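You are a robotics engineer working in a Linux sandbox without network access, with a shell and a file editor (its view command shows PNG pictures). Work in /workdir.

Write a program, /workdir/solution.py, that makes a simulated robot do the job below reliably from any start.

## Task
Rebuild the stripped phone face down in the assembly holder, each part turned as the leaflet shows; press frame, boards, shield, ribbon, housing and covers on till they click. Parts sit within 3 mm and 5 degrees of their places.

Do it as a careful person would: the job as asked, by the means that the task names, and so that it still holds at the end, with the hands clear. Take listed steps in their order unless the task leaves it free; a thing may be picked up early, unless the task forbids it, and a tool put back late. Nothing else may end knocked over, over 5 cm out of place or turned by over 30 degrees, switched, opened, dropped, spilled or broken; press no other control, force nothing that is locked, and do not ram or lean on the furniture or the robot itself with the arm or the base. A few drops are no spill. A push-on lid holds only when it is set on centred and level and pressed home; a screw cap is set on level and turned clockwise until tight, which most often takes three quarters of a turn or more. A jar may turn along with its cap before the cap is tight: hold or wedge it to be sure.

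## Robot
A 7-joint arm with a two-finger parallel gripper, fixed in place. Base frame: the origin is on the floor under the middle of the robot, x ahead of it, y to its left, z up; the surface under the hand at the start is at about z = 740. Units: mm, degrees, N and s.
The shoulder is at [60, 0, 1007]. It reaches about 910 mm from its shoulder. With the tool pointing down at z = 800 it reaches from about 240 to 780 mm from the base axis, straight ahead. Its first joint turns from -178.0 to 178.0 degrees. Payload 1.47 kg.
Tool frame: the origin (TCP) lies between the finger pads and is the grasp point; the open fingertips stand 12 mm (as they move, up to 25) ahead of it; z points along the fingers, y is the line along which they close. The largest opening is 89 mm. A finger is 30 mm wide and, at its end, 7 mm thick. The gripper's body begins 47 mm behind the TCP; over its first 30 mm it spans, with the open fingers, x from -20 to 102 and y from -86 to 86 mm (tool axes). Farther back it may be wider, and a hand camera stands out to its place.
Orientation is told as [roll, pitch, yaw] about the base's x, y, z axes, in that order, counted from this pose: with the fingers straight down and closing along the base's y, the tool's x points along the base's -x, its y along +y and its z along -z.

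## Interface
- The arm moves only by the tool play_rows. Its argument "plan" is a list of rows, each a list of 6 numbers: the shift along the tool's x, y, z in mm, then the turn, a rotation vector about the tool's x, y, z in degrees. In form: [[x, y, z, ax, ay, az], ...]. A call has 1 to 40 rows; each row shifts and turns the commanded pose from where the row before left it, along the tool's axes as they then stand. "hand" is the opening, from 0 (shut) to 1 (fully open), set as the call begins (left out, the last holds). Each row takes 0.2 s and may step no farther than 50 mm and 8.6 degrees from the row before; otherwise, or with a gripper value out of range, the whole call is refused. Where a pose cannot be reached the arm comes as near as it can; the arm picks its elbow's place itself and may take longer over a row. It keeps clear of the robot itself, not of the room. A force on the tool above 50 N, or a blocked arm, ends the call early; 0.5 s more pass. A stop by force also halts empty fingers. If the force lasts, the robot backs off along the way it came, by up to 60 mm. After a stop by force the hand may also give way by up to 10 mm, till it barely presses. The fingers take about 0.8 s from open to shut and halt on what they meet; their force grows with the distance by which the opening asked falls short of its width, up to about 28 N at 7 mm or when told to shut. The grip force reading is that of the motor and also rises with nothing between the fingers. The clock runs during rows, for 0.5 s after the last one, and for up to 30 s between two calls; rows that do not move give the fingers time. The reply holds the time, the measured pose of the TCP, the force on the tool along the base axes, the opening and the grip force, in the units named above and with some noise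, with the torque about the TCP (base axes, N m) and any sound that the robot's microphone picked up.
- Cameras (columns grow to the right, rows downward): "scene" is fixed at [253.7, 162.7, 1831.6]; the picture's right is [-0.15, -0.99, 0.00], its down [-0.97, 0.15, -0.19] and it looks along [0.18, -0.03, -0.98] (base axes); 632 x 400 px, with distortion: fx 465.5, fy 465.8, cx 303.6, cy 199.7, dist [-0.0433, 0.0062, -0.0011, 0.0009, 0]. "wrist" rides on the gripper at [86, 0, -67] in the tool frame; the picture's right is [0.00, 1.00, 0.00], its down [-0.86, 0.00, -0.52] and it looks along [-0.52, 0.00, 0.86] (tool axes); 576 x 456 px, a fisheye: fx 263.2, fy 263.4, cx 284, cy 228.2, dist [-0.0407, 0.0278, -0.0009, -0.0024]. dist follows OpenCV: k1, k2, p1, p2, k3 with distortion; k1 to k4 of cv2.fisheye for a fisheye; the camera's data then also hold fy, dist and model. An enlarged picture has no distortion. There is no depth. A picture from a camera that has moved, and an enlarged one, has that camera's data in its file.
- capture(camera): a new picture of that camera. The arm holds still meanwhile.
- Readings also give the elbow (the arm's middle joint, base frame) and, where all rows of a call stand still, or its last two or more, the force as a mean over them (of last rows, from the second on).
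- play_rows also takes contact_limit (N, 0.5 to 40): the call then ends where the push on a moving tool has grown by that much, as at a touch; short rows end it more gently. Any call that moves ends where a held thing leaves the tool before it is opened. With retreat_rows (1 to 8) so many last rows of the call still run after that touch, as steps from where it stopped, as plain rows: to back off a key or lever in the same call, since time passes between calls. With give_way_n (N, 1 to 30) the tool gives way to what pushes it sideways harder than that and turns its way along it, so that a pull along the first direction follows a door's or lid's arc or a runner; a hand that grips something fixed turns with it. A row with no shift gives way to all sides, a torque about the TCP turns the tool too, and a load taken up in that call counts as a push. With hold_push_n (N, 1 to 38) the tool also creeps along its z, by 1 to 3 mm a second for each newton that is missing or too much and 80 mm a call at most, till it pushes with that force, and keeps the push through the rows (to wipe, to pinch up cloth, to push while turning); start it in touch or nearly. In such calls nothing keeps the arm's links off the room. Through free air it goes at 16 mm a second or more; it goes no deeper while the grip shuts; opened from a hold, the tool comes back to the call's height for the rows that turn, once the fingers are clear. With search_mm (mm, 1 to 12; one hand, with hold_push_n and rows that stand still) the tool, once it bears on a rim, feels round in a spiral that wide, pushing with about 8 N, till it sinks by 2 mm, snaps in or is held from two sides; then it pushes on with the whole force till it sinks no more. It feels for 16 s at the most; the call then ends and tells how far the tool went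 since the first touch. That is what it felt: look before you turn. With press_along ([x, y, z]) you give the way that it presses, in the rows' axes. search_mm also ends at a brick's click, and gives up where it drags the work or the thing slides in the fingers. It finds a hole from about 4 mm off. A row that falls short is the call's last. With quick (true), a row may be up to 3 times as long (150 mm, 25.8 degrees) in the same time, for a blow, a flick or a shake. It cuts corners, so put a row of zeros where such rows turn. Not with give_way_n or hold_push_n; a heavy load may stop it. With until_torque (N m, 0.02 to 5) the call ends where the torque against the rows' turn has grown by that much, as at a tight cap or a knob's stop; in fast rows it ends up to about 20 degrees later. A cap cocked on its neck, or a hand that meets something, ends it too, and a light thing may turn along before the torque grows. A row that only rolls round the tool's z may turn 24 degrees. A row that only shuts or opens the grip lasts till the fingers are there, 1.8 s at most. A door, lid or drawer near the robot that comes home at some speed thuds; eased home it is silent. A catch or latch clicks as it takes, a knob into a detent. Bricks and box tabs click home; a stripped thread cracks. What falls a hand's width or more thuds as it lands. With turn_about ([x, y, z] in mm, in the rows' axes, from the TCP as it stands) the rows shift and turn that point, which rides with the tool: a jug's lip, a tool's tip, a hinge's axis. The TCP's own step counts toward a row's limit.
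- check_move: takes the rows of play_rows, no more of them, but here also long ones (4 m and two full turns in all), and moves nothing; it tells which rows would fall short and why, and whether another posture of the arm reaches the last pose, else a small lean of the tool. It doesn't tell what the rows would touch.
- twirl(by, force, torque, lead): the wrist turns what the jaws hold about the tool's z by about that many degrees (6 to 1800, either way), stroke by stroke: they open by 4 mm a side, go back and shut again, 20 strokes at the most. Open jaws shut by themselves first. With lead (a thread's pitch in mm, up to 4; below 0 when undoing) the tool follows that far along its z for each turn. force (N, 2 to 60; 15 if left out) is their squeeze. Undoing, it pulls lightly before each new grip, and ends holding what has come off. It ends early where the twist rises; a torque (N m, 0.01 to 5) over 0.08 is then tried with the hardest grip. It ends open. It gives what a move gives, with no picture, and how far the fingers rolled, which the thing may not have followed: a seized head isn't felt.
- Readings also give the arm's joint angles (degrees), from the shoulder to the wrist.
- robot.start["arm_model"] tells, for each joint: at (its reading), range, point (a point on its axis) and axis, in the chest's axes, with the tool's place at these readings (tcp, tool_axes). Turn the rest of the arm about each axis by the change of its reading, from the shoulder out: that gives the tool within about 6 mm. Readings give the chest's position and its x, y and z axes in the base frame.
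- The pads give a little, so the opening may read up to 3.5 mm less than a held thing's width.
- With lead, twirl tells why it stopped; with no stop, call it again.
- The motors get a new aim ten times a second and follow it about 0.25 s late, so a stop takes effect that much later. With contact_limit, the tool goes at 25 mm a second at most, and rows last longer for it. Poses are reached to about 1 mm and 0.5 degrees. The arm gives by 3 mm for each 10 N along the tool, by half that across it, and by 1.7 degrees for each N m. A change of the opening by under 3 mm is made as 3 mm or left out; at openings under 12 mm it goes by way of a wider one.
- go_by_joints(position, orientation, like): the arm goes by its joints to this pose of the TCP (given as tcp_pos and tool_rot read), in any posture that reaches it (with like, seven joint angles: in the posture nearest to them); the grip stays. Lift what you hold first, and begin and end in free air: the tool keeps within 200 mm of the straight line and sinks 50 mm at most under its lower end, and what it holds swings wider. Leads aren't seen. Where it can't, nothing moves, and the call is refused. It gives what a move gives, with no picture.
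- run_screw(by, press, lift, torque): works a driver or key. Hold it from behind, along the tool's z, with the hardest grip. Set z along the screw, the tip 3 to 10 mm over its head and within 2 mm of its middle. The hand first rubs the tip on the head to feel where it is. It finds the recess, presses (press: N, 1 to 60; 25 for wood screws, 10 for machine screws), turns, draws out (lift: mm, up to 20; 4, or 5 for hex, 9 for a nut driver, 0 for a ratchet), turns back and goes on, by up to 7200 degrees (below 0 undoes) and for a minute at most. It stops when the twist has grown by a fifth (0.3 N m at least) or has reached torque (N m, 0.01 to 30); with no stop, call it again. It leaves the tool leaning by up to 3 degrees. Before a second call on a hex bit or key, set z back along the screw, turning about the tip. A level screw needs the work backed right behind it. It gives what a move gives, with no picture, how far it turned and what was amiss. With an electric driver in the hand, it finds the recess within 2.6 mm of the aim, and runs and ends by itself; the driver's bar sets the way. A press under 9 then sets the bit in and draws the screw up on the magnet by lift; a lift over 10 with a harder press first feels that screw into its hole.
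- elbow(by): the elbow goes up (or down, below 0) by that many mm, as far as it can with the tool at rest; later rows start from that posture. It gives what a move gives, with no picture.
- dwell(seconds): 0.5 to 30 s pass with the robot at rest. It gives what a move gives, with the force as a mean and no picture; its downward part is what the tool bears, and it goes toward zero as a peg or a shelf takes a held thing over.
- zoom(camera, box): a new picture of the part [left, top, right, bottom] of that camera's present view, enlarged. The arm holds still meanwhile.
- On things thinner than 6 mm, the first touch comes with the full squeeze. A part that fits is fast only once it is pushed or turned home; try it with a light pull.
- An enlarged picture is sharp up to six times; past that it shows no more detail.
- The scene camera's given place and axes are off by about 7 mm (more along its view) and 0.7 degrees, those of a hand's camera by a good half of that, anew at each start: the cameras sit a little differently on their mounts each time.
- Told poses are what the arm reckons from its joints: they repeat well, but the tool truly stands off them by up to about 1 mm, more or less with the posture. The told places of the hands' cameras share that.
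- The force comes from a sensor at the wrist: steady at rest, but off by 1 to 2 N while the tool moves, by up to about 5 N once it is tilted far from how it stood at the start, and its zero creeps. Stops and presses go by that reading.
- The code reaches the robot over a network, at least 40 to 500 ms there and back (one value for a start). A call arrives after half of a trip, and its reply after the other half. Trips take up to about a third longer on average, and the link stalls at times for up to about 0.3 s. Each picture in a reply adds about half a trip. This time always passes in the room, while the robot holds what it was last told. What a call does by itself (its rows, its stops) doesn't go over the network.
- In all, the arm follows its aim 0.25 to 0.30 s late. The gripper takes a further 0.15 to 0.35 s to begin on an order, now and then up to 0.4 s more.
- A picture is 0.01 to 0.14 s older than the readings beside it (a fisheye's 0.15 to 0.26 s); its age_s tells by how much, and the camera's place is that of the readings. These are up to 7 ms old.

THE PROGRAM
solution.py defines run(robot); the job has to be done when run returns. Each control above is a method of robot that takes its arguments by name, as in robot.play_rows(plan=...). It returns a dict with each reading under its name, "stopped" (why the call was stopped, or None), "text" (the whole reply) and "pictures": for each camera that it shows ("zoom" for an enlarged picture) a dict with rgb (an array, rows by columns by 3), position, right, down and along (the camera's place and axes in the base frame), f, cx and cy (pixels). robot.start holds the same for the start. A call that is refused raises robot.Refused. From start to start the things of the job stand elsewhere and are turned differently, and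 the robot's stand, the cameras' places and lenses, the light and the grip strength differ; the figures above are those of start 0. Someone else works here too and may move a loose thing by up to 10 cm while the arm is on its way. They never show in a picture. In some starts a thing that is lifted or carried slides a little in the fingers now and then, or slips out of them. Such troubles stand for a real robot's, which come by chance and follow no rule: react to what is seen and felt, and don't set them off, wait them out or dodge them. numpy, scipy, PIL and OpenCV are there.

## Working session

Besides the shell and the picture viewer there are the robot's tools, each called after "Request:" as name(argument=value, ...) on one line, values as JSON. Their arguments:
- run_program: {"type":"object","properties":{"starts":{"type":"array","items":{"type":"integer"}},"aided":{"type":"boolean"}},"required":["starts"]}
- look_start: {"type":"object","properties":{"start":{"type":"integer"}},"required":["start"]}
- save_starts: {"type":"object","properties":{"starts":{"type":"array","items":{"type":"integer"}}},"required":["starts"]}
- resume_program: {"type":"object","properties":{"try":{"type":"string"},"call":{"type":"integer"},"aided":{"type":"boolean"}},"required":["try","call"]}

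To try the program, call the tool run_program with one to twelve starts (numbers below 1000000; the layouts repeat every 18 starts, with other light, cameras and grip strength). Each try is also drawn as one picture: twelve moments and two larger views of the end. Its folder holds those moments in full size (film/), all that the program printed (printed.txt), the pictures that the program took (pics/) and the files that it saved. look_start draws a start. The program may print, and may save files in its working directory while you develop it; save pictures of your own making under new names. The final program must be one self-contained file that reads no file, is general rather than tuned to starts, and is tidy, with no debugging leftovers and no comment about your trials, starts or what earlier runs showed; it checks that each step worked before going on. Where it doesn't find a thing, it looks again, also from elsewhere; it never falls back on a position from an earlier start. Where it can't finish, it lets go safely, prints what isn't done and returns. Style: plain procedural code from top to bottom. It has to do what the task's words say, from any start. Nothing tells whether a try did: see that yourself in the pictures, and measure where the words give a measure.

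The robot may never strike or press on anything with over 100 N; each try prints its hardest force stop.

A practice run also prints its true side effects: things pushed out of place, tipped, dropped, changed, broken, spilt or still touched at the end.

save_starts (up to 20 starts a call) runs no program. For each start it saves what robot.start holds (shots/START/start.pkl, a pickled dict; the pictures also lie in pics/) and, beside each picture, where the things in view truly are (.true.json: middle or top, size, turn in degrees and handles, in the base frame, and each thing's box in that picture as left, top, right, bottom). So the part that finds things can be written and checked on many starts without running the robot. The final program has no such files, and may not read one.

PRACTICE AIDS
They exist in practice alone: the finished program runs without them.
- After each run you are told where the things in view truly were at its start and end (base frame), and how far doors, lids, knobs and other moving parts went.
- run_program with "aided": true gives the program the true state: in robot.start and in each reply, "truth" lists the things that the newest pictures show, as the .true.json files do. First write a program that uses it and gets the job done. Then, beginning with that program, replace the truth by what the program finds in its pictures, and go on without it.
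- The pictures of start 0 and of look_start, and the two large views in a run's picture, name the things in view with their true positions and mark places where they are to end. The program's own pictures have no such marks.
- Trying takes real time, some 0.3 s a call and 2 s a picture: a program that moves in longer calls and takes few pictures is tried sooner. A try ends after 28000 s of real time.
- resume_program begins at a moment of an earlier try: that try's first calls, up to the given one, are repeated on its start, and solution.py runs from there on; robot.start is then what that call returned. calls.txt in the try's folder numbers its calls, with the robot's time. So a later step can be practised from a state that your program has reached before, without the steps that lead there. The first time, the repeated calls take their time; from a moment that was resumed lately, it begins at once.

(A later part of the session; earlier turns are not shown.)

```bash
cd /workdir && cat src/c_geo.py src/d_vision.py
```

```text
# ---------------------------------------------------------------- geometry

def pose(x=0.0, y=0.0, z=0.0, yaw=0.0, pitch=0.0, roll=0.0):
    out = np.eye(4)
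    out[:3, :3] = Rotation.from_euler("xyz", [pitch, roll, yaw], degrees=True).as_matrix()
    out[:3, 3] = x, y, z
    return out


def nudge(six):
    """The pose of a small shift (mm) and turn (rotation vector, radians)."""
    out = np.eye(4)
    out[:3, :3] = Rotation.from_rotvec(six[3:]).as_matrix()
    out[:3, 3] = six[:3]
    return out


def turn_of(frame):
    return Rotation.from_matrix(frame[:3, :3]).as_rotvec()


def inverse(frame):
    return np.linalg.inv(frame)


def apply(frame, points):
    return np.asarray(points, float) @ frame[:3, :3].T + frame[:3, 3]


def wrap(angle, period=360.0):
    return (angle + period / 2) % period - period / 2


def yaw_of(frame):
    return np.degrees(np.arctan2(frame[1, 0], frame[0, 0]))


def tilt_of(frame):
    return np.degrees(np.arccos(min(1.0, frame[2, 2])))


def level(frame):
    return pose(*frame[:3, 3], yaw_of(frame))


def at_height(frame, z):
    out = frame.copy()
    out[2, 3] = z
    return out


def raised(frame, by):
    return at_height(frame, frame[2, 3] + by)


def apart(a, b):
    """The level distance between two poses."""
    return float(np.linalg.norm(a[:2, 3] - b[:2, 3]))


def corners(xs, ys, zs):
    return np.array([(x, y, z) for x in xs for y in ys for z in zs], float)


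def polar(frame):
    """Bearing and distance from the shoulder, and the hand's twist from camera outward."""
    dx, dy = frame[:2, 3] - SHOULDER
    bearing = np.degrees(np.arctan2(dy, dx))
    return bearing, np.hypot(dx, dy), wrap(yaw_of(frame) + 90 - bearing)


def from_polar(bearing, radius, twist, z):
    x, y = SHOULDER + radius * np.array([np.cos(np.radians(bearing)), np.sin(np.radians(bearing))])
    return pose(x, y, z, bearing + twist - 90)


def lead(opening):
    return float(np.interp(opening, LEAD[:, 0], LEAD[:, 1]))


# ---------------------------------------------------------------- the arm

def note(job, reply):
    """Keeps the readings of a reply."""
    tool = np.eye(4)
    tool[:3, :3] = pose(0, 0, 0, *np.array(reply["tool_rot"])[[2, 0, 1]])[:3, :3] @ TOOL_DOWN
    tool[:3, 3] = reply["tcp_pos"]
    job.hand = tool @ HAND_TO_TOOL
    job.opening = reply["opening"]
    job.reply = reply
    return reply


def path(start, end, step, turn):
    """Poses from start to end, round the shoulder and never through the wrist's end stop."""
    def numbers(frame):
        return np.r_[polar(frame), frame[2, 3], turn_of(inverse(level(frame)) @ frame)]

    a, b = numbers(start), numbers(end)
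    d = b - a
    length = np.linalg.norm([np.radians(d[0]) * max(a[1], b[1]), d[1], d[3]])
    angle = abs(d[0] + d[2]) + np.degrees(np.linalg.norm(d[4:]))
    count = int(np.ceil(max(length / step, angle / turn, 1e-3)))
    pace = np.ones(count) if count < 3 else np.r_[0.3, 0.7, np.ones(count - 1), 0.7, 0.3]
    stages = [a + d * share for share in np.cumsum(pace) / pace.sum()]
    return [from_polar(*s[:4]) @ nudge(np.r_[0, 0, 0, s[4:]]) for s in stages]


def rows_for(start, poses):
    rows = []
    for target in poses:
        step = HAND_TO_TOOL @ inverse(start) @ target @ HAND_TO_TOOL
        rows.append([round(float(v), 4) for v in np.r_[step[:3, 3], np.degrees(turn_of(step))]])
        start = target
    return rows


def move(job, *targets, step=45.0, turn=8.0, rest=1, opening=None, **options):
    """Takes the hand through the targets. Returns False where it was stopped or fell short."""
    poses, last = [], job.aim
    for target in targets:
        poses += ([last] if poses else []) + path(last, target, step, turn)
        last = target
    poses += [last] * rest
    if opening is not None:
        options["hand"] = float(np.clip(opening / FULL_OPENING, 0, 1))
    for first in range(0, len(poses), 40):
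        batch = poses[first:first + 40]
        reply = note(job, job.robot.play_rows(plan=rows_for(job.aim, batch), **options))
        job.aim = batch[-1]
        if reply["stopped"]:
            job.aim = job.hand.copy()
            return False
    if np.linalg.norm(job.hand[:3, 3] - job.aim[:3, 3]) > 15:
        job.aim = job.hand.copy()
        return False
    return True


def touch(job, target, force=2.0, step=1.5):
    """Creeps toward the target till the hand meets something. Returns the height there, or None."""
    move(job, target, step=step, rest=0, contact_limit=force)
    return job.hand[2, 3] if job.reply["stopped"] else None


def take_posture(job, target):
    """Goes by the joints to the posture with the elbow up and the wrist midway in its range."""
    tool = target @ HAND_TO_TOOL
    angles = Rotation.from_matrix(tool[:3, :3] @ TOOL_DOWN).as_euler("xyz", degrees=True)
    bearing, _, twist = polar(target)
    note(job, job.robot.go_by_joints(position=tool[:3, 3].tolist(), orientation=angles.tolist(),
                                     like=[float(bearing), 10, 0, 100, 0, 60, float(-twist)]))
    job.aim = job.hand.copy()


# ---------------------------------------------------------------- pictures

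def camera_of(picture):
    out = np.eye(4)
    axes = np.stack([picture["right"], picture["down"], picture["along"]], 1)
    out[:3, :3] = Rotation.from_matrix(axes).as_matrix()
    out[:3, 3] = picture["position"]
    return out


def camera_pose(job, view):
    return view.told @ job.mount


def project(job, view, points):
    local = apply(inverse(camera_pose(job, view)), points)
    return view.centre + view.f * local[..., :2] / np.maximum(local[..., 2:], 1.0)


def look(job, points):
    """An enlarged wrist picture that holds these points, or None where they are out of view."""
    fisheye = job.fisheye
    local = apply(inverse(job.hand @ job.nominal @ job.mount), points)
    off_axis = np.maximum(np.linalg.norm(local[:, :2], axis=1), 1e-6)
    angle = np.arctan2(off_axis, local[:, 2])
    bent = angle * np.polyval(np.r_[fisheye["dist"][::-1], 1], angle ** 2)
    pixels = [fisheye["cx"], fisheye["cy"]] + fisheye["f"] * local[:, :2] * (bent / off_axis)[:, None]
    limit = np.array(fisheye["rgb"].shape[1::-1]) - 1
    low, high = np.clip(pixels.min(0), 0, limit), np.clip(pixels.max(0), 0, limit)
    if (high - low).min() < 4:
        return None
    half = np.maximum((high - low) / 2, [48, 36])
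    middle = np.clip((high + low) / 2, half, limit - half)
    window = [int(round(v)) for v in np.r_[middle - half, middle + half]]
    picture = job.robot.zoom(camera="wrist", box=window)["pictures"]["zoom"]
    view = SimpleNamespace(rgb=picture["rgb"], told=camera_of(picture), f=picture["f"],
                           centre=np.array([picture["cx"], picture["cy"]]), hand=job.hand.copy(),
                           opening=job.opening)
    blot_hand(job, view)
    return view


def blot(job, view, frame, xs, ys, zs):
    """Marks what a block hides in the picture."""
    pixels = np.clip(project(job, view, apply(frame, corners(xs, ys, zs))), -2e4, 2e4)
    cv2.fillConvexPoly(view.free, cv2.convexHull(pixels.astype(np.int32)), 0)


def blot_hand(job, view):
    view.free = np.ones(view.rgb.shape[:2], np.uint8)
    half, tip = view.opening / 2, -lead(view.opening)
    for side in (-1, 1):
        blot(job, view, view.hand, side * np.array([half - 0.6, half + 8.5]), (-16, 14), (tip, tip + 42))
        blot(job, view, view.hand, side * np.array([half + 5, half + 16]), (-12, 12), (tip + 16, tip + 42))
    view.free[max(0, int(view.centre[1] + view.f * np.tan(np.radians(26)))):] = 0


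# ---------------------------------------------------------------- finding a part roughly

def trace(outline, step):
    """Points along a rounded outline, and the outward normals there."""
    radius, inner = outline.radius, outline.half - outline.radius
    points, normals = [], []
    for quarter in range(4):
        normal = np.array([np.cos(quarter * np.pi / 2), np.sin(quarter * np.pi / 2)]).round()
        along = np.array([-normal[1], normal[0]])
        half = max(abs(along) @ inner - 0.2, 0)
        count = int(np.ceil(2 * half / step))
        for share in (np.arange(count) + 0.5) / max(count, 1):
            points.append(normal * (abs(normal) @ inner + radius) + along * half * (2 * share - 1))
            normals.append(normal)
        count = int(np.ceil(np.pi / 2 * radius / step)) if radius > 0.7 or not inner.any() else 0
        for angle in (quarter + (np.arange(count) + 0.5) / max(count, 1)) * np.pi / 2:
            normals.append(np.array([np.cos(angle), np.sin(angle)]))
            points.append(inner * (normal + along) + radius * normals[-1])
    return np.array(points) + outline.middle, np.array(normals)


def edge_model(outlines, step):
    """Rows of point, normal, the side from which it shows (0 for any) and the outline's number."""
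    rows = []
    for number, outline in enumerate(outlines):
        points, normals = trace(outline, step)
        feet = [(outline.z - abs(outline.wall), np.sign(outline.wall))] if outline.wall else []
        for z, side in [(outline.z, 0)] + feet:
            fill = np.ones((len(points), 1))
            rows.append(np.hstack([points, z * fill, normals, 0 * fill, side * fill, number * fill]))
    return np.vstack(rows)


def depth_inside(outline, points):
    """How far the points lie inside an outline (below 0 outside it)."""
    beyond = np.abs(points[..., :2] - outline.middle) - outline.half + outline.radius
    return outline.radius - np.linalg.norm(np.maximum(beyond, 0), axis=-1) - np.minimum(beyond.max(-1), 0)


def colour_model(thing, blur):
    """Points spread over a part's top, and the colours that they should show."""
    across = [np.linspace(-half + blur, half - blur, 23) for half in thing.size[:2] / 2]
    points = corners(*across, [0])
    colours, solid = np.zeros((len(points), 3)), depth_inside(thing.outlines[0], points) > 0.9 * blur
    for outline in thing.outlines:
        depth = depth_inside(outline, points)
        if outline.colour is None:
            solid &= depth < -blur
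        else:
            cover = np.clip(0.5 + depth / blur / 2, 0, 1)[:, None]
            colours = colours * (1 - cover) + cover * outline.colour
            points[depth > 0, 2] = outline.z
    return points[solid], colours[solid]


def likeness(seen, wanted):
    """How alike two lists of colours are (1 at the most), whatever the exposure."""
    def features(colours):
        red, green, blue = (colours / (colours.mean() + 25)).T
        shade = (red + green + blue) / 3
        return np.r_[shade - shade.mean(), red - green, blue - green]

    a, b, noise = features(seen.astype(float)), features(wanted), len(seen) * 0.13 ** 2
    return (a @ b + noise) / np.sqrt((a @ a + noise) * (b @ b + noise))


def facing(model, eye):
    """Which of the model's points show from an eye, given in the model's frame."""
    toward = eye - model[:, :3]
    slope = (toward * model[:, 3:6]).sum(1) / toward[:, 2]
    return (model[:, 6] == 0) | (slope * model[:, 6] > 0.3)


def plan_view(job, views, plane, half, scale, sharp=False):
    """The plane seen from above: its colours, and a field of the directions of its edges."""
    size = (2 * np.ceil(np.array(half) * scale)).astype(int) + 1
    to_plane = np.array([[1, 0, -(size[0] // 2)], [0, 1, -(size[1] // 2)], [0, 0, scale]])
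    colours = np.zeros((size[1], size[0], 3), np.uint8)
    field = np.zeros((size[1], size[0], 2), np.float32)
    best = np.zeros((size[1], size[0]), np.float32)
    for view in views:
        local = inverse(camera_pose(job, view)) @ plane
        pinhole = np.array([[view.f, 0, view.centre[0]], [0, view.f, view.centre[1]], [0, 0, 1]])
        warp = pinhole @ local[:3, [0, 1, 3]] @ to_plane
        flags = cv2.INTER_LINEAR | cv2.WARP_INVERSE_MAP
        blur = max(0.3, 0.4 * view.f / max(local[2, 3], 50) / scale)
        rgb = cv2.warpPerspective(cv2.GaussianBlur(view.rgb, (0, 0), blur), warp, tuple(size), flags=flags,
                                  borderMode=cv2.BORDER_REPLICATE)
        inside = cv2.distanceTransform(np.pad(view.free, 1), cv2.DIST_L1, 3)[1:-1, 1:-1]
        inside = cv2.warpPerspective(inside, warp, tuple(size), flags=flags)
        shade = cv2.GaussianBlur(np.log(rgb.astype(np.float32) + 40), (0, 0), 0.7)
        gx, gy = cv2.Sobel(shade, -1, 1, 0, scale=0.125), cv2.Sobel(shade, -1, 0, 1, scale=0.125)
        xx, yy, xy = (gx * gx).sum(2), (gy * gy).sum(2), (gx * gy).sum(2)
        strongest = (cv2.dilate(xx + yy, np.ones((3, 3))) if sharp else xx + yy) + 0.03 ** 2
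        better = inside > best
        field[better] = (np.dstack([xx - yy, 2 * xy]) / strongest[..., None])[better]
        colours[better], best[better] = rgb[better], inside[better]
    return colours, field, best > 0


def search(job, views, thing, plane, reach, swing, scale, count=1):
    """The best matches (score, pose) of a part within reach (mm) and swing (degrees) of a pose."""
    radius = np.linalg.norm(thing.size[:2]) / 2
    margin = int(np.ceil((radius + 5) * scale))
    near, sharp = np.max(reach) < 60, np.max(reach) < 2
    colours, field, seen = plan_view(job, views, plane, np.ones(2) * reach + margin / scale, scale, sharp)
    eye = apply(inverse(plane), camera_pose(job, views[0])[:3, 3])

    def cells_of(points):
        flat = points[:, :2] + (points[:, :2] - eye[:2]) * points[:, 2:] / (eye[2] - points[:, 2:])
        return np.round(flat * scale).astype(int)

    model = edge_model([o for o in thing.outlines if o.half.min() * scale > 1.4 and (near or o.z < 4)], 0.7 / scale)
    swing = min(swing, thing.period / 2)
    steps = int(np.ceil(2 * swing / np.degrees((1.0 if sharp else 1.8) / (radius * scale))))
    best, best_yaw = np.float32(-1), 0.0
    for yaw in ((np.arange(steps) + 0.5) / steps * 2 - 1) * swing:
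        turned = pose(yaw=yaw)
        shown = model[facing(model, apply(inverse(turned), eye)) & (near | (model[:, 6] == 0))]
        cells = np.clip(cells_of(apply(turned, shown[:, :3])) + margin, 0, 2 * margin)
        nx, ny, _ = apply(turned, shown[:, 3:6]).T
        number = shown[:, 7].astype(int)
        weights = np.bincount(number)[number] ** -0.3
        template = np.zeros((2 * margin + 1, 2 * margin + 1, 2), np.float32)
        np.add.at(template, (cells[:, 1], cells[:, 0]),
                  np.c_[nx * nx - ny * ny, 2 * nx * ny] * (weights / weights.sum())[:, None])
        score = cv2.matchTemplate(field, template, cv2.TM_CCORR)
        best, best_yaw = np.maximum(best, score), np.where(score > best, yaw, best_yaw)
    peaks = np.argwhere(best >= cv2.dilate(best, np.ones((margin // 6 * 2 + 3,) * 2)))
    spots, wanted = colour_model(thing, max(0.5, 1.1 / scale))
    found = []
    for row, column in peaks[np.argsort(-best[tuple(peaks.T)])[:300]]:
        x, y = (np.array([column, row]) - np.array(best.shape[::-1]) // 2) / scale
        local = pose(x, y, 0, best_yaw[row, column])
        limit = np.array(seen.shape[::-1]) - 1
        cells = tuple(np.clip(cells_of(apply(local, spots)) + limit // 2, 0, limit).T[::-1])
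        shown = seen[cells]
        if shown.mean() > 0.15:
            score = best[row, column] / max(shown.mean(), 0.7) * likeness(colours[cells][shown], wanted[shown])
            found.append((score, plane @ local))
    return sorted(found, key=lambda match: -match[0])[:count]


def spot(job, view, thing, guess, reach, swing):
    """The best match (score, pose) near a guess, to a fraction of a millimetre."""
    radius = np.linalg.norm(thing.size[:2]) / 2
    stages = [(1.8, max(1.0, 60 / radius), min(5.0, 240 / radius))]
    if reach > 2:
        stages.insert(0, (reach, swing, min(3.0, 70 / radius)))
    score = 0.0
    for reach, swing, scale in stages:
        matches = search(job, [view], thing, guess, reach, swing, scale)
        if not matches:
            return 0.0, guess
        score, guess = max(score, matches[0][0]), matches[0][1]
    return score, guess


# ---------------------------------------------------------------- measuring a part closely

def find_edges(job, view, model, frame, reach):
    """Looks across each edge of the model for the picture's edge, within reach (mm).

    Returns the model rows that should show, whether each was found, and for each the pixel where
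    it lies, the direction across it, and the pixels to a millimetre in that direction.
    """
    model = model[facing(model, apply(inverse(frame), camera_pose(job, view)[:3, 3]))]
    pixels = project(job, view, apply(frame, model[:, :3]))
    cells = np.round(pixels).astype(int)
    inside = ((cells > 3) & (cells < np.array(view.free.shape[::-1]) - 4)).all(1)
    inside[inside] = view.free[cells[inside, 1], cells[inside, 0]] > 0
    model, pixels = model[inside], pixels[inside]
    if not len(model):
        return model, np.zeros(0, bool), pixels, pixels, np.zeros(0)
    along = project(job, view, apply(frame, model[:, :3] + 0.1 * np.cross([0, 0, 1], model[:, 3:6]))) - pixels
    along /= np.linalg.norm(along, axis=1)[:, None]
    across = np.c_[along[:, 1], -along[:, 0]]
    outward = project(job, view, apply(frame, model[:, :3] + 0.1 * model[:, 3:6])) - pixels
    scale = np.abs((outward * across).sum(1)) / 0.1
    span = int(np.ceil(2 * reach * np.median(scale))) + 8
    offsets = np.arange(-span, span + 1) / 2
    spots = (pixels[:, None, None] + across[:, None, None] * offsets[:, None, None]
             + along[:, None, None] * np.array([-2.0, -1, 0, 1, 2])[:, None])
    spots = spots.reshape(len(model), -1, 2).astype(np.float32)
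    profile = cv2.remap(view.rgb.astype(np.float32), spots[..., 0], spots[..., 1], cv2.INTER_LINEAR,
                        borderMode=cv2.BORDER_REPLICATE).reshape(len(model), -1, 5, 3).mean(2)
    rise = np.linalg.norm(profile[:, 6:] + profile[:, 5:-1] + profile[:, 4:-2]
                          - profile[:, 2:-4] - profile[:, 1:-5] - profile[:, :-6], axis=2) / 3
    before, middle, after, offsets = rise[:, :-2], rise[:, 1:-1], rise[:, 2:], offsets[4:-4]
    width = np.maximum(reach * scale, 1.2)[:, None]
    merit = (np.sqrt(middle) * (middle >= np.maximum(before, after)) * (middle > 8)
             * np.exp(-(offsets / width) ** 2) * (np.abs(offsets) < 1.2 * width))
    pick = np.arange(len(model)), merit.argmax(1)
    curve = np.minimum(before[pick] - 2 * middle[pick] + after[pick], -1e-6)
    offset = offsets[pick[1]] + np.clip(0.25 * (before[pick] - after[pick]) / curve, -0.5, 0.5)
    return model, merit[pick] > 0, pixels + across * offset[:, None], across, scale


def misfit(job, view, frame, edges):
    """How far the found edges lie from the model (mm), and how that varies with part and camera."""
    model, found, pixels, across, scale = (item[edges[1]] for item in edges)
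    to_camera = inverse(camera_pose(job, view)) @ frame
    local = apply(to_camera, model[:, :3])
    rays = local[:, :2] / local[:, 2:]
    error = ((pixels - view.centre - view.f * rays) * across).sum(1) / scale
    slope = np.c_[across, -(across * rays).sum(1)] * (view.f / local[:, 2] / scale)[:, None]
    own = slope @ to_camera[:3, :3]
    return error, np.c_[own, np.cross(model[:, :3], own)], -np.c_[slope, np.cross(local, slope)]


def refine(job, views, outlines, guess, spread, reach=0.8):
    """Fits a pose to the pictures. spread tells how far off it may be: sideways, in height, tilt and yaw.

    Returns the pose and the share of the model's edges that the pictures bear out.
    """
    model = edge_model(outlines, np.clip(sum(o.half.sum() for o in outlines) / 150, 0.25, 1.2))
    prior = np.r_[spread[0], spread[0], spread[1], np.radians([spread[2], spread[2], spread[3]])] ** -2.0
    frame, share = guess, 0.0
    for width in np.geomspace(reach, 0.3, 5):
        edges = [find_edges(job, view, model, frame, width) for view in views]
        for _ in range(4):
            fits = [misfit(job, view, frame, found) for view, found in zip(views, edges)]
            error, slopes = np.concatenate([fit[0] for fit in fits]), np.vstack([fit[1] for fit in fits])
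            if len(error) < 12:
                return guess, 0.0
            weights = 1 / (1 + (error / (0.4 * width)) ** 2) * min(1, 60 / len(error)) / (0.2 * width) ** 2
            drift = inverse(guess) @ frame
            pull = prior * np.r_[drift[:3, 3], turn_of(drift)]
            step = np.linalg.solve(slopes.T * weights @ slopes + np.diag(prior), slopes.T @ (weights * error) - pull)
            frame = frame @ nudge(step)
        share = (np.abs(error - slopes @ step) < 0.25).sum() / sum(len(found[0]) for found in edges)
    return frame, share
```

```bash
cd /workdir && cat src/e_survey.py src/f_handle.py src/g_run.py work/t_log.py work/t_first.py
```

```text
# ---------------------------------------------------------------- the lie of the land

def overview(job, bearing):
    """Looks at a sector of the table from high up."""
    move(job, at_height(level(job.aim), max(job.aim[2, 3], TABLE + 150)),
         from_polar(bearing, 480, 0, TABLE + 330) @ pose(pitch=13), rest=2, opening=FULL_OPENING)
    ground = from_polar(bearing, 0, 0, TABLE + 15)
    tiles = [((-240, 5), (500, 770)), ((-5, 240), (500, 770)), ((-170, 5), (230, 510)), ((-5, 170), (230, 510))]
    views = [look(job, apply(ground, corners(xs, ys, [0]))) for xs, ys in tiles]
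    job.sectors[bearing] = [view for view in views if view]


def candidates(job, thing, z, count=4):
    """Where a part may lie, by the overviews, the likeliest first."""
    scale = min(1.6, 36 / (np.linalg.norm(thing.size[:2]) / 2))
    found = []
    for bearing, views in job.sectors.items():
        found += search(job, views, thing, from_polar(bearing, 510, 0, z), (250, 280), 180, scale, count)
    kept = []
    for score, frame in sorted(found, key=lambda match: -match[0]):
        if all(apart(frame, other) > 15 for _, other in kept):
            kept.append((score, frame))
    return kept[:count]


def find_holder(job):
    """Sweeps the table till the holder shows, and then covers the rests on both its sides."""
    best = (0.0, None)
    for bearing in (0, 32, 64, -32, 96, -64):
        overview(job, bearing)
        plane = from_polar(bearing, 510, 0, TABLE + 10)
        best = max([best] + search(job, job.sectors[bearing], HOLDER, plane, (250, 280), 180, 0.4),
                   key=lambda match: match[0])
        if best[0] > 0.5:
            break
    if best[0] < 0.3:
        raise Trouble("the assembly holder wasn't found")
    job.holder = best[1]
    for bearing in (32, 64, 96, 0, -32, -64):
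        if bearing not in job.sectors and abs(bearing - polar(job.holder)[0]) < 60:
            overview(job, bearing)


def table_map(job, half, scale):
    """Where the overviews show the bare green table, and where they show anything, round the holder."""
    views = [view for sector in job.sectors.values() for view in sector]
    colours, _, seen = plan_view(job, views, at_height(level(job.holder), TABLE), (half, half), scale)
    red, green, blue = np.moveaxis(colours.astype(float), 2, 0)
    return seen & (green > 1.2 * red) & (green > 0.98 * blue), seen


def find_leaflet(job):
    """Finds the foot of the leaflet, which leans back behind the holder, and blots out its drawings."""
    half, scale = 600, 0.25
    bare, seen = table_map(job, half, scale)
    paper = np.where(bare, -1, seen).astype(np.float32)
    y, x = np.mgrid[-45:46:4, -242:243:4]
    template = np.where((np.abs(x) < 210) & (y > 0), 1.0, -1.0 * (y < 12) * (y > -25)).astype(np.float32)
    middle, best = half * scale, (-np.inf, None)
    for yaw in np.arange(-50, 50.1, 1.5):
        turned = cv2.warpAffine(paper, cv2.getRotationMatrix2D((middle, middle), yaw, 1), paper.shape[::-1])
        score = cv2.filter2D(turned, -1, template, borderType=cv2.BORDER_CONSTANT) / np.abs(template).sum()
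        score[:int(middle + 95 * scale)] = -1
        _, top, _, (column, row) = cv2.minMaxLoc(score)
        if top > best[0]:
            best = top, pose(yaw=yaw) @ pose((column - middle) / scale, (row - middle) / scale)
    job.leaflet = at_height(level(job.holder), TABLE) @ best[1] @ pose(pitch=60) if best[0] > 0.5 else None
    return best[0]


def hide_leaflet(job):
    if job.leaflet is not None:
        for view in [view for sector in job.sectors.values() for view in sector]:
            blot(job, view, job.leaflet, (-215, 215), (8, 305), [0])


def clear_of_leaflet(job, hand):
    if job.leaflet is None:
        return True
    body = np.vstack([corners((-35, 35), (104,), (45, 110)), corners((-88, 88), (-25, 25), (45, 110)),
                      corners((-55, 55), (-15, 15), [-25])])
    x, y, z = apply(inverse(job.leaflet) @ hand, body).T
    return not ((np.abs(x) < 235) & (y < 325) & (z < 12)).any()


def calibrate(job):
    """Finds how the wrist camera truly sits on the hand, from views of the holder all round."""
    facing_out = yaw_of(job.holder) - polar(job.holder)[0] + 90
    views, frames = [], []
    for x, y, z, twist in ((0, -70, 170, 0), (45, -45, 125, 0), (20, -20, 140, -80), (-45, -45, 125, 0),
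                           (-20, -20, 140, 80)):
        hand = level(job.holder) @ pose(x, y, z, twist - wrap(facing_out))
        if not clear_of_leaflet(job, hand):
            hand = raised(hand, 60)
        move(job, hand, rest=2)
        view = look(job, apply(job.holder, corners((-62, 62), (-100, 100), [0])))
        tries = [spot(job, view, HOLDER, raised(job.holder, dz), 20, 6) for dz in ((0,) if views else (-9, -3, 3, 9))]
        frame = max(tries, key=lambda match: match[0])[1]
        frame, _ = refine(job, [view], HOLDER.outlines, frame, (5, 8, 1.5, 3), 3.0)
        frame, share = refine(job, [view], HOLDER.outlines, frame, (5, 8, 1.5, 3))
        if share > 0.45:
            views.append(view)
            frames.append(frame)
            job.holder = frame
    if len(views) < 3:
        raise Trouble("the holder couldn't be measured")
    model = edge_model(HOLDER.outlines, 1.2)
    edges = [find_edges(job, view, model, frame, 0.4) for view, frame in zip(views, frames)]
    for width in (3, 3, 1, 1, 0.3, 0.3, 0.2, 0.2):
        fits = [misfit(job, view, job.holder, found) for view, found in zip(views, edges)]
        error, slopes = np.concatenate([f[0] for f in fits]), np.vstack([np.c_[f[1], f[2]] for f in fits])
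        weights = 1 / (1 + (error / width) ** 2)
        step = np.linalg.solve(slopes.T * weights @ slopes + 1e-2 * np.eye(12), slopes.T @ (weights * error))
        job.holder, job.mount = job.holder @ nudge(step[:6]), job.mount @ nudge(step[6:])
    return views, np.median(np.abs(error))


def feel_height(job):
    """Touches the holder's pad, and so ties the heights that the camera sees to the fingertips."""
    pad = raised(level(job.holder), PAD_HEIGHT)
    above = pad @ pose(z=lead(12))
    move(job, raised(above, 40), opening=12)
    move(job, raised(above, 18), rest=3)
    if touch(job, raised(above, -18)) is None:
        raise Trouble("the holder's pad wasn't felt")
    offset = job.hand[2, 3] - lead(job.opening) - pad[2, 3]
    job.holder = raised(job.holder, offset)
    job.mount = inverse(job.nominal) @ pose(z=offset) @ job.nominal @ job.mount
    move(job, raised(above, 45))
    return offset


def covers(thing, frame, point, margin=0.0):
    """Whether a part that lies at this pose comes within margin of the point, seen from above."""
    return depth_inside(thing.outlines[0], apply(inverse(level(frame)), point)) > -margin


def list_guesses(job, things):
    """Lists where these parts may lie. A match that is just a detail of a larger thing counts less."""
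    for thing in sorted(things, key=lambda item: -item.size[0] * item.size[1]):
        larger = [(HOLDER, job.holder)] + [
            (stage.part, job.guesses[stage.part.name][0]) for stage in STAGES
            if job.guesses.get(stage.part.name) and np.prod(stage.part.size[:2]) > np.prod(thing.size[:2])]
        matches = [(score * (0.6 if any(covers(*other, frame[:3, 3]) for other in larger) else 1.0), frame)
                   for score, frame in candidates(job, thing, TABLE + 16, 6)]
        matches.sort(key=lambda match: -match[0])
        job.guesses[thing.name] = [frame for score, frame in matches[:4] if score > 0.5 * matches[0][0]]
        job.log("guesses", thing.name, [(round(float(s), 2), *f[:2, 3].round().tolist(), round(yaw_of(f))) for s, f in matches[:3]])


def survey(job):
    take_posture(job, from_polar(0, 480, 0, TABLE + 330))
    find_holder(job)
    find_leaflet(job)
    job.log("calibrated", calibrate(job)[1], feel_height(job), job.mount, job.holder)
    job.log("leaflet", find_leaflet(job), job.leaflet)
    hide_leaflet(job)
    list_guesses(job, [stage.part for stage in STAGES])


# ---------------------------------------------------------------- getting about

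def reachable(job, hand):
    _, radius, twist = polar(hand)
    return 235 < radius < 716 and abs(twist) < 150 and clear_of_leaflet(job, hand)


def travel(job, target, **options):
    """Goes to the target by way of a height that clears the holder's pins, and round the leaflet."""
    height = max(TABLE + 72, min(job.aim[2, 3], target[2, 3]))
    start, end = (at_height(frame, max(frame[2, 3], height)) for frame in (job.aim, target))
    stops = [start, end]
    middle = (np.array(polar(start)) + polar(end)) / 2
    for inward in (40, 80, 120, 160):
        if all(clear_of_leaflet(job, frame) for a, b in zip(stops, stops[1:]) for frame in path(a, b, 20, 8)[1:-1]):
            break
        stops = [start, from_polar(middle[0], max(middle[1] - inward, 260), middle[2], height), end]
    stops = stops[start[2, 3] == job.aim[2, 3]:] + [target] * int(end[2, 3] != target[2, 3])
    return move(job, *stops, **options)


def settle(job, target, tolerance=0.15):
    """Comes down onto a pose, afresh till the readings lie on it; the arm skips moves under a millimetre."""
    aim = target.copy()
    for _ in range(6):
        if not move(job, raised(aim, 3), aim, step=10):
            return False
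        error = target[:3, 3] - job.hand[:3, 3]
        job.log("settle", error, wrap(yaw_of(target) - yaw_of(job.hand)))
        if np.linalg.norm(error[:2]) < tolerance and abs(error[2]) < 2 * tolerance:
            break
        aim[:3, 3] += 0.8 * error
    return True


def grips(job, stage, frame):
    """The poses (in the part's frame, at the fingertips) by which the hand can take a part, best first."""
    thing = stage.part
    turns = np.arange(0, 360, max(thing.period, 30))
    options = []
    for shift in stage.shifts:
        for turn in turns:
            grip = pose(yaw=turn) @ pose(0, shift, -stage.depth)
            hand = level(frame) @ grip @ pose(z=lead(thing.size[0]))
            if reachable(job, hand):
                options.append((abs(shift) * 10 + abs(polar(hand)[2]), turn, shift))
    return [(turn, shift) for _, turn, shift in sorted(options)]


# ---------------------------------------------------------------- looking at a part

def look_at(job, thing, frame, margin):
    half = thing.size[:2] / 2 + margin
    return look(job, apply(frame, corners((-half[0], half[0]), (-half[1], half[1]), [0])))


def crossing(job, views, frames):
    """The point nearest to the lines of sight from the cameras through these poses."""
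    normal, right = np.zeros((3, 3)), np.zeros(3)
    for view, frame in zip(views, frames):
        ray = frame[:3, 3] - camera_pose(job, view)[:3, 3]
        across = np.eye(3) - np.outer(ray, ray) / (ray @ ray)
        normal, right = normal + across, right + across @ frame[:3, 3]
    return np.linalg.solve(normal, right)


def viewpoint(job, frame, height, twists):
    """A pose of the hand over a thing from which the camera sees it, at the first twist that will do."""
    bearing, radius, _ = polar(frame)
    for higher in (0, 40, 80):
        for twist in twists:
            hand = from_polar(bearing, np.clip(radius, 245, 705), twist, frame[2, 3] + height + higher)
            if reachable(job, hand):
                return hand
    return None


def sight(job, stage, guess, reach, swing):
    """Measures a part near a guess, from two sides. Returns its pose, or None where it isn't there."""
    thing = stage.part
    twist = wrap(polar(guess)[2], max(thing.period, 30))
    twist = np.clip(twist, -80, 80)
    side = -1 if twist > 0 else 1
    views, frames = [], []
    for height, twists in ((65, twist + side * np.array([70, -70, 110])), (50, twist + side * np.array([0, -30, -60]))):
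        hand = viewpoint(job, at_height(guess, max(guess[2, 3], TABLE + 16)), height, twists)
        if hand is None:
            return None
        travel(job, hand, opening=FULL_OPENING, rest=2)
        view = look_at(job, thing, guess, reach)
        if view is None:
            return None
        score, guess = spot(job, view, thing, level(guess), reach, swing)
        job.log("spot", thing.name, score, guess)
        if score < 0.12:
            return None
        views.append(view)
        frames.append(guess)
        reach, swing = min(reach, 14), min(swing, 10)
    guess[:3, 3] = crossing(job, views, frames)
    frames = [spot(job, view, thing, guess, 1.8, 3)[1] for view in views]
    guess = frames[1]
    guess[:3, 3] = crossing(job, views, frames)
    frame, share = refine(job, views, thing.outlines, guess, (3, 3, 5, 5))
    job.log("sight", thing.name, share, frame, views=views, frame=frame, thing=thing)
    return frame if share > 0.5 else None


def locate(job, stage):
    """Finds a part where it was last seen, or else looks over the table anew."""
    name = stage.part.name
    for attempt in range(3):
        for guess in job.guesses[name]:
            frame = sight(job, stage, guess, 22, 25)
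            if frame is not None:
                job.guesses[name] = [frame]
                return frame
        if attempt < 2:
            bearings = sorted(job.sectors)
            job.sectors = {}
            for bearing in bearings:
                overview(job, bearing + (12, -20)[attempt])
            hide_leaflet(job)
            list_guesses(job, [stage.part])
    raise Trouble(f"the {name} wasn't found")


def see_held(job, stage, held):
    """Measures how a part sits in the hand. Returns its pose in the hand's frame, or None."""
    thing = stage.part
    guess = job.hand @ held
    view = look_at(job, thing, guess, 6)
    score, frame = spot(job, view, thing, guess, 4, 2)
    guess[:3, 3] = frame[:3, 3]
    frame, share = refine(job, [view], thing.outlines, guess, (3, 0.15, 1.5, 0.5))
    job.log("held", thing.name, score, share, inverse(job.hand) @ frame, views=[view], frame=frame, thing=thing)
    return inverse(job.hand) @ frame if share > 0.45 else None


def see_base(job, stage, held):
    """Measures anew the thing by which a part is aligned. Returns the part's seat."""
    base, frame = stage.on, job.placed.get(stage.on.name, job.holder)
    seat = seat_of(job, stage)
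    view = look_at(job, stage.part, seat, 22 if base is not HOLDER else 30)
    later = list(job.placed)[list(job.placed).index(base.name) + 1:] if base is not HOLDER else list(job.placed)
    hiding = [(other.part, job.placed[other.part.name]) for other in STAGES if other.part.name in later]
    for thing, place in hiding + [(stage.part, job.hand @ held)]:
        half = thing.size[:2] / 2 + 0.9
        blot(job, view, place, (-half[0], half[0]), (-half[1], half[1]), (-thing.size[2], 0.3))
    fitted, share = refine(job, [view], base.outlines, frame, (0.5, 0.25, 0.05, 0.05))
    moved = fitted @ inverse(frame) @ seat
    job.log("base", base.name, share, inverse(seat) @ moved, views=[view], frame=fitted, thing=base)
    return moved if share > 0.4 else seat


def seat_of(job, stage):
    """Where a part belongs, by the pose of the thing that it is aligned on."""
    if stage.on is HOLDER:
        return job.holder @ pose(z=PAD_HEIGHT) @ pose(*stage.seat)
    base = next(other for other in STAGES if other.part is stage.on)
    return job.placed[stage.on.name] @ inverse(pose(*base.seat)) @ pose(*stage.seat)


# ---------------------------------------------------------------- handling a part

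def set_opening(job, opening):
    return move(job, rest=5, opening=opening)


def pick(job, stage, frame):
    """Takes a part by its sides. Returns its pose in the hand's frame, or None."""
    thing, width = stage.part, stage.part.size[0]
    options = grips(job, stage, frame)
    if not options:
        raise Trouble(f"the {thing.name} is out of reach")
    turn, shift = options[0]
    frame = level(frame) @ pose(yaw=turn)
    hand = frame @ pose(0, shift, lead(width - 1) - stage.depth)
    travel(job, raised(hand, stage.depth + 8), opening=width + 7)
    if not settle(job, hand, 0.3):
        return None
    set_opening(job, max(width - 12, 0))
    held = pose(0, -shift, frame[2, 3] - job.hand[2, 3])
    job.log("gripped", job.opening, job.reply["finger_force"], job.reply["ft_force"], held)
    if not width - 4.5 < job.opening < width + 2.5:
        return None
    see_held(job, stage, held)
    move(job, raised(job.aim, 8), step=4, rest=0)
    return held


def place(job, stage, held):
    """Sets the held part onto its seat and lets go. Returns whether it got there."""
    thing = stage.part
    seat = level(seat_of(job, stage))
    over = seat @ inverse(level(held))
    travel(job, over @ pose(0, 0 if stage.on is HOLDER else -14, 20), step=35, rest=2)
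    held = see_held(job, stage, held)
    if held is None:
        return False
    seat = level(see_base(job, stage, held))
    over = seat @ inverse(level(held))
    entry = 12 if stage.on is HOLDER else 2.8
    move(job, raised(over, entry + 8))
    settle(job, raised(over, entry))
    below = -0.6 if stage.lift == 0 else stage.lift
    touch(job, raised(job.aim, below - (job.hand[2, 3] - over[2, 3])), 2.0, 1.5)
    job.log("down", job.reply["stopped"], inverse(over) @ job.hand, job.reply["ft_force"])
    see_held(job, stage, held)
    set_opening(job, thing.size[0] + 3.5)
    move(job, raised(job.aim, 18), step=6, rest=0)
    return True


def press(job, stage, frame):
    """Pushes a part home with the shut fingers."""
    for x, y in stage.press:
        hand = level(frame) @ pose(x, y, lead(0))
        travel(job, raised(hand, 20), opening=0, rest=3)
        move(job, raised(hand, 6))
        job.log("touch", touch(job, raised(hand, -5)), hand[2, 3])
        for force in (8, 8, 8, 8):
            touch(job, raised(job.aim, -12), force, 1.0)
            job.log("press", job.hand[2, 3] - hand[2, 3], job.reply["ft_force"], job.reply["text"].split("chest axes")[1].split("\n")[1:])
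            if "click" in job.reply["text"]:
                break
        move(job, raised(hand, 20), step=10)


def mount(job, stage):
    name = stage.part.name
    frame = locate(job, stage)
    held = pick(job, stage, frame)
    if held is None or not place(job, stage, held):
        raise Trouble("lost " + name)
    seat = seat_of(job, stage)
    frame = sight(job, stage, seat, 6, 6)
    if frame is None:
        raise Trouble("not seen " + name)
    job.log("placed", name, inverse(seat) @ frame)
    if stage.press:
        press(job, stage, frame)
        frame = sight(job, stage, seat, 6, 6)
        job.log("pressed", name, inverse(seat) @ frame)
    job.placed[name] = frame


# ---------------------------------------------------------------- the job

def begin(robot):
    job = SimpleNamespace(robot=robot, fisheye=robot.start["pictures"]["wrist"], mount=np.eye(4), sectors={},
                          guesses={}, placed={}, leaflet=None, log=LOG)
    note(job, robot.start)
    job.nominal = inverse(job.hand) @ camera_of(job.fisheye)
    return job


import pickle, os, traceback, copy
np.set_printoptions(precision=2, suppress=True, linewidth=200)
_L = dict(job=None, n=0, calls=0, lines=[])
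def _fmt(a):
    if isinstance(a, np.ndarray) and a.shape == (4, 4):
        r = np.degrees(turn_of(inverse(level(a)) @ a))
        return '(%.2f %.2f %.2f | %.2f | %.1f %.1f)' % (*a[:3, 3], yaw_of(a), r[0], r[1])
    if isinstance(a, (float, np.floating)): return '%.2f' % a
    return str(a)
def LOG(*a, views=None, frame=None, thing=None):
    job = _L['job']; tag = ''
    if views is not None:
        _L['n'] += 1; tag = ' #%d' % _L['n']
        pickle.dump(dict(views=[vars(v) for v in views], frame=frame, thing=thing.name, mount=job.mount, what=a[0]), open('v%03d.pkl' % _L['n'], 'wb'))
    with open('log.txt', 'a') as f: f.write('%4d %5.0f ' % (_L['calls'], job.reply['t']) + ' '.join(_fmt(x) for x in a) + tag + '\n')
class Spy:
    def __init__(s, r): s.r = r; s.start = r.start; s.Refused = r.Refused
    def __getattr__(s, n):
        def f(**k):
            out = getattr(s.r, n)(**k); _L['calls'] += 1
            if 'tcp_pos' in out:
                job = _L['job']
                with open('moves.pkl', 'ab') as fh: pickle.dump((_L['calls'], n, k, getattr(job, 'aim', None), {a: b for a, b in out.items() if a not in ('pictures', 'truth')}), fh)
                extra = [l for l in out['text'].split('\n') if ':' not in l or l.split(':')[0] not in ('t', 'tcp_pos', 'tool_rot', 'ft_force', 'wrist_torque', 'opening', 'finger_force', 'joint angles', 'elbow', 'chest position', 'chest axes', "joints allow a turn about the tool's z of")]
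                extra = [l for l in extra if l and 'changed by as much as was asked' not in l and 'mean' not in l]
                if extra: LOG('TEXT', extra)
            return out
        return f
def snapshot(job, name):
    d = {k: v for k, v in vars(job).items() if k not in ('robot', 'log', 'reply')}
    if name != 'survey': d['sectors'] = {b: [] for b in d['sectors']}
    pickle.dump(d, open('job_%s.pkl' % name.replace(' ', '_'), 'wb'))
    LOG('SNAP', name)
def run(robot):
    job = _L['job'] = begin(Spy(robot))
    try:
        survey(job); snapshot(job, 'survey')
        for stage in STAGES:
            mount(job, stage); snapshot(job, stage.part.name)
    except Exception:
        LOG(traceback.format_exc()[-600:])
```

Request:
run_program(starts=[0])

```text
start 0: the program ran to its end; ended at 63 s after 34 calls; force stops 0; side effects: none; picture: runs/011_start0/film.png
truly, at the start (base frame, mm): copper backed screen middle [428.0, 358.0, 754.0], turned -92.0 degrees; large camera module middle [623.0, 205.0, 756.0], turned -105.0 degrees; gold camera module middle [611.0, 162.0, 756.0], turned -105.0 degrees; blue selfie camera middle [378.0, 92.0, 743.0], turned 2.0 degrees; red ear speaker middle [571.0, 173.0, 755.0], turned -105.0 degrees; round vibration motor middle [542.0, 227.0, 755.0], turned -105.0 degrees; black loudspeaker middle [502.0, 238.0, 756.0], turned -105.0 degrees; yellow headphone jack middle [530.0, 184.0, 756.0], turned -105.0 degrees; white pouch battery middle [360.0, -98.0, 755.0], turned -71.0 degrees; pocketed middle frame middle [431.0, 458.0, 756.0], turned -92.0 degrees; large teal circuit board middle [487.0, -35.0, 754.0], turned -71.0 degrees; small teal port board middle [440.0, -51.0, 755.0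], turned -71.0 degrees; silver shield can middle [490.0, 195.0, 754.0], turned -105.0 degrees; orange ribbon link middle [481.0, -84.0, 753.0], turned -71.0 degrees; black inner housing middle [516.0, -210.0, 752.0], turned -89.0 degrees; steel blue back plate middle [517.0, -310.0, 754.0], turned -89.0 degrees
truly, at the end (base frame, mm): copper backed screen middle [428.0, 358.0, 754.0], turned -92.0 degrees; large camera module middle [623.0, 205.0, 756.0], turned -105.0 degrees; gold camera module middle [611.0, 162.0, 756.0], turned -105.0 degrees; blue selfie camera middle [378.0, 92.0, 743.0], turned 2.0 degrees; red ear speaker middle [571.0, 173.0, 755.0], turned -105.0 degrees; round vibration motor middle [542.0, 227.0, 755.0], turned -105.0 degrees; black loudspeaker middle [502.0, 238.0, 756.0], turned -105.0 degrees; yellow headphone jack middle [530.0, 184.0, 756.0], turned -105.0 degrees; white pouch battery middle [360.0, -98.0, 755.0], turned -71.0 degrees; pocketed middle frame middle [431.0, 458.0, 756.0], turned -92.0 degrees; large teal circuit board middle [487.0, -35.0, 754.0], turned -71.0 degrees; small teal port board middle [440.0, -51.0, 755.0], turned -71.0 degrees; silver shield can middle [490.0, 195.0, 754.0], turned -105.0 degrees; orange ribbon link middle [481.0, -84.0, 753.0], turned -71.0 degrees; black inner housing middle [516.0, -210.0, 752.0], turned -89.0 degrees; steel blue back plate middle [517.0, -310.0, 754.0], turned -89.0 degrees
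```

```bash
cd /workdir && cat runs/011_start0/log.txt; ls runs/011_start0; cat runs/011_start0/printed.txt | tail; tail -40 runs/011_start0/calls.txt | cut -c1-160
```

```text
  34    63 Traceback (most recent call last):
  File "solution.py", line 1022, in run
    survey(job); snapshot(job, 'survey')
    ~~~~~~^^^^^
  File "solution.py", line 723, in survey
    job.log("calibrated", calibrate(job)[1], feel_height(job), job.mount, job.holder)
                                             ~~~~~~~~~~~^^^^^
  File "solution.py", line 693, in feel_height
    raise Trouble("the holder's pad wasn't felt")
<run_path>.Trouble: the holder's pad wasn't felt

calls.txt
film
film.png
log.txt
moves.pkl
pics
printed.txt
solution.py
1 3.7 s go_by_joints
2 5.9 s play_rows
3 6.2 s zoom
4 6.8 s zoom
5 7.3 s zoom
6 7.8 s zoom
7 12.3 s play_rows
8 12.7 s zoom
9 13.2 s zoom
10 13.8 s zoom
11 14.3 s zoom
12 18.1 s play_rows
13 18.5 s zoom
14 19.0 s zoom
15 19.6 s zoom
16 20.1 s zoom
17 26.3 s play_rows
18 26.7 s zoom
19 27.2 s zoom
20 27.7 s zoom
21 28.2 s zoom
22 32.6 s play_rows
23 33.0 s zoom
24 35.5 s play_rows
25 35.9 s zoom
26 40.4 s play_rows
27 40.8 s zoom
28 45.0 s play_rows
29 45.4 s zoom
30 50.0 s play_rows
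31 50.4 s zoom
32 55.0 s play_rows
33 56.7 s play_rows
34 63.0 s play_rows
```

```bash
cd /workdir && cat > work/mv.py <<'EOF'
import pickle,sys,numpy as np
def load(d):
    out=[]
    with open(d+'/moves.pkl','rb') as f:
        while True:
            try: out.append(pickle.load(f))
            except EOFError: break
    return out
if __name__=='__main__':
    a,b=int(sys.argv[2]),int(sys.argv[3])
    for c,n,k,aim,r in load(sys.argv[1]):
        if a<=c<=b:
            kk={x:y for x,y in k.items() if x!='plan'}
            print(c,n,len(k.get('plan',[])),kk,r['t'],r['tcp_pos'],r['tool_rot'],r['ft_force'],r['opening'],r['finger_force'],r['stopped'])
EOF
python3 work/mv.py runs/011_start0 1 40; ls runs/011_start0/pics | tail
```

```text
1 go_by_joints 0 {'position': [540.0, 0.0, 1070.0], 'orientation': [0.0, 0.0, -179.99999999999997], 'like': [0.0, 10, 0, 100, 0, 60, -0.0]} 3.7 [540.4, 0.1, 1069.9] [0.2, -0.1, -179.9] [-0.4, -0.1, 0.4] 88.9 0.1 None
2 play_rows 6 {'hand': 1.0} 5.9 [539.1, 0.2, 1070.2] [-0.2, 12.8, 179.7] [0.1, 0.4, 0.1] 88.9 0.0 None
7 play_rows 14 {'hand': 1.0} 12.3 [467.1, 254.5, 1070.9] [0.0, 13.4, -148.2] [0.2, 0.0, -0.2] 88.9 0.1 None
12 play_rows 14 {'hand': 1.0} 18.1 [270.9, 432.2, 1070.6] [-0.1, 13.1, -115.9] [0.2, 0.0, 0.0] 88.9 0.0 None
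17 play_rows 26 {'hand': 1.0} 26.3 [466.2, -254.4, 1069.1] [-0.2, 12.9, 147.9] [0.4, 0.1, 0.5] 88.9 0.0 None
22 play_rows 15 {} 32.6 [430.5, 74.7, 919.8] [-0.2, 0.1, -170.9] [0.2, -0.1, 0.3] 88.9 0.0 None
24 play_rows 4 {} 35.5 [447.9, 31.4, 865.0] [-0.1, 0.0, -170.1] [-0.1, -0.1, 0.3] 88.9 0.1 None
26 play_rows 16 {} 40.4 [473.1, 56.4, 879.9] [-0.1, 0.0, 110.2] [0.2, -0.2, 0.4] 88.9 0.0 None
28 play_rows 15 {} 45.0 [451.0, 126.5, 864.9] [-0.3, 0.1, -170.0] [0.2, -0.3, 0.4] 88.9 0.1 None
30 play_rows 16 {} 50.0 [473.4, 96.8, 880.5] [-0.1, 0.4, -89.9] [0.0, -0.6, 0.1] 88.9 0.1 None
32 play_rows 16 {'hand': 0.1348314606741573} 55.0 [497.3, 76.7, 854.7] [-0.4, 0.2, 179.9] [0.0, -0.7, 0.6] 11.9 0.1 None
33 play_rows 4 {} 56.7 [496.7, 77.3, 833.2] [-0.4, 0.2, 180.0] [0.2, -0.5, 0.3] 11.9 0.1 None
34 play_rows 27 {'contact_limit': 2.0} 63.0 [496.9, 77.2, 797.9] [-0.4, 0.1, 180.0] [0.2, -0.3, 0.4] 11.9 0.0 None
028_zoom.json
028_zoom.png
030_zoom.json
030_zoom.png
033_zoom.json
033_zoom.png
035_zoom.json
035_zoom.png
038_zoom.json
038_zoom.png
```

View /workdir/runs/011_start0/film.png

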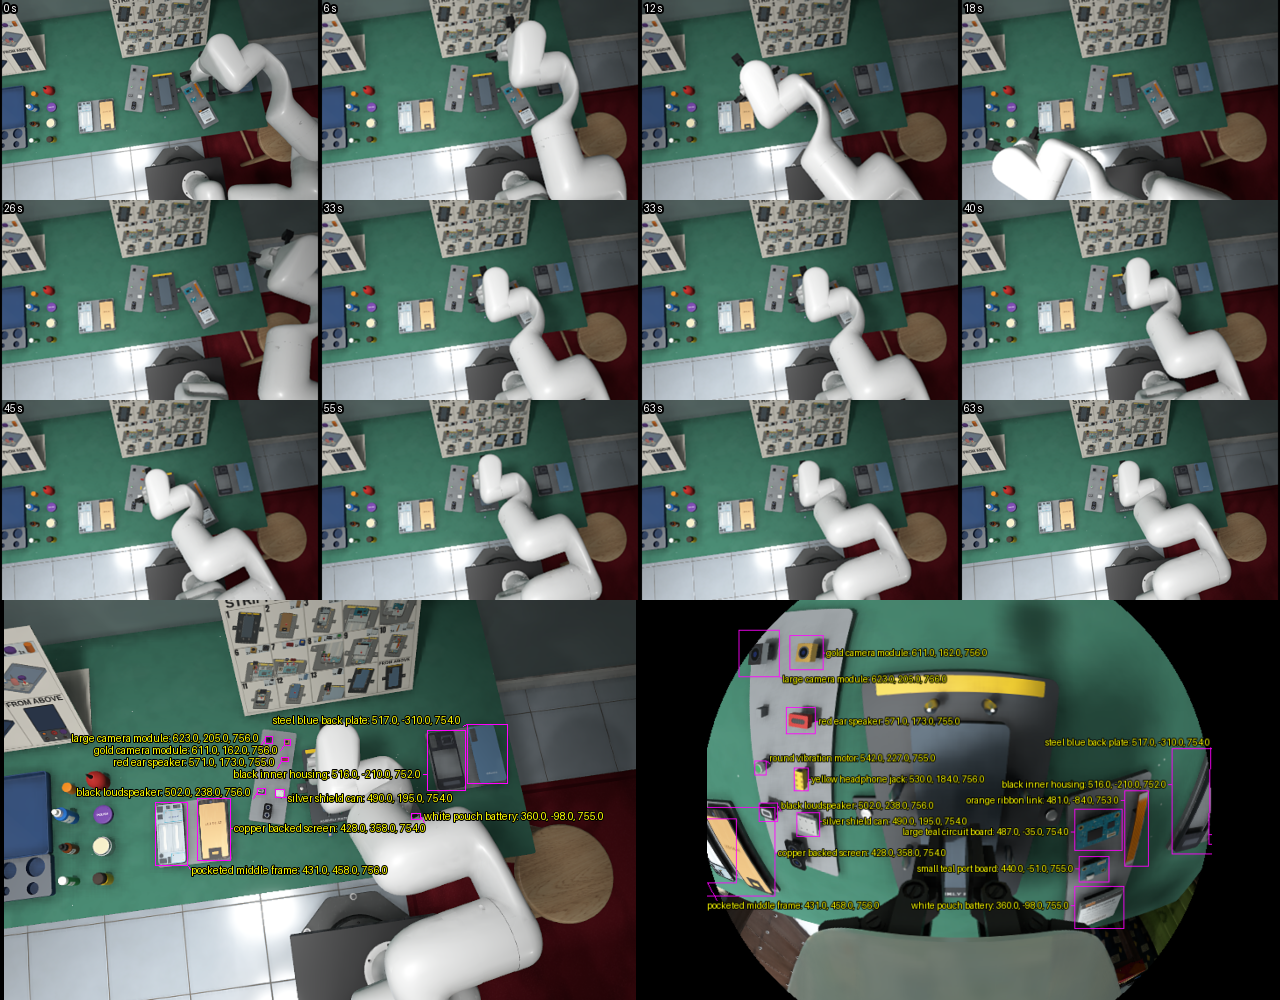

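```bash
cd /workdir && python3 - <<'EOF'
import json,glob
for s in range(18):
    d=json.load(open(glob.glob(f'shots/{s}/pics/*scene*.true.json')[0]))
    if s==0: print(type(d), (d[0] if isinstance(d,list) else list(d.keys())))
    L=d if isinstance(d,list) else d.get('things')
    print(s,[(t['name'].split()[-2][:5],[round(v) for v in t['middle']]) for t in L if any(k in t['name'] for k in ('selfie','screen','holder','back plate'))])
EOF
```

```text
<class 'dict'> ['time_s', 'things']Traceback (most recent call last):
  File "<stdin>", line 6, in <module>
KeyError: 'middle'
```

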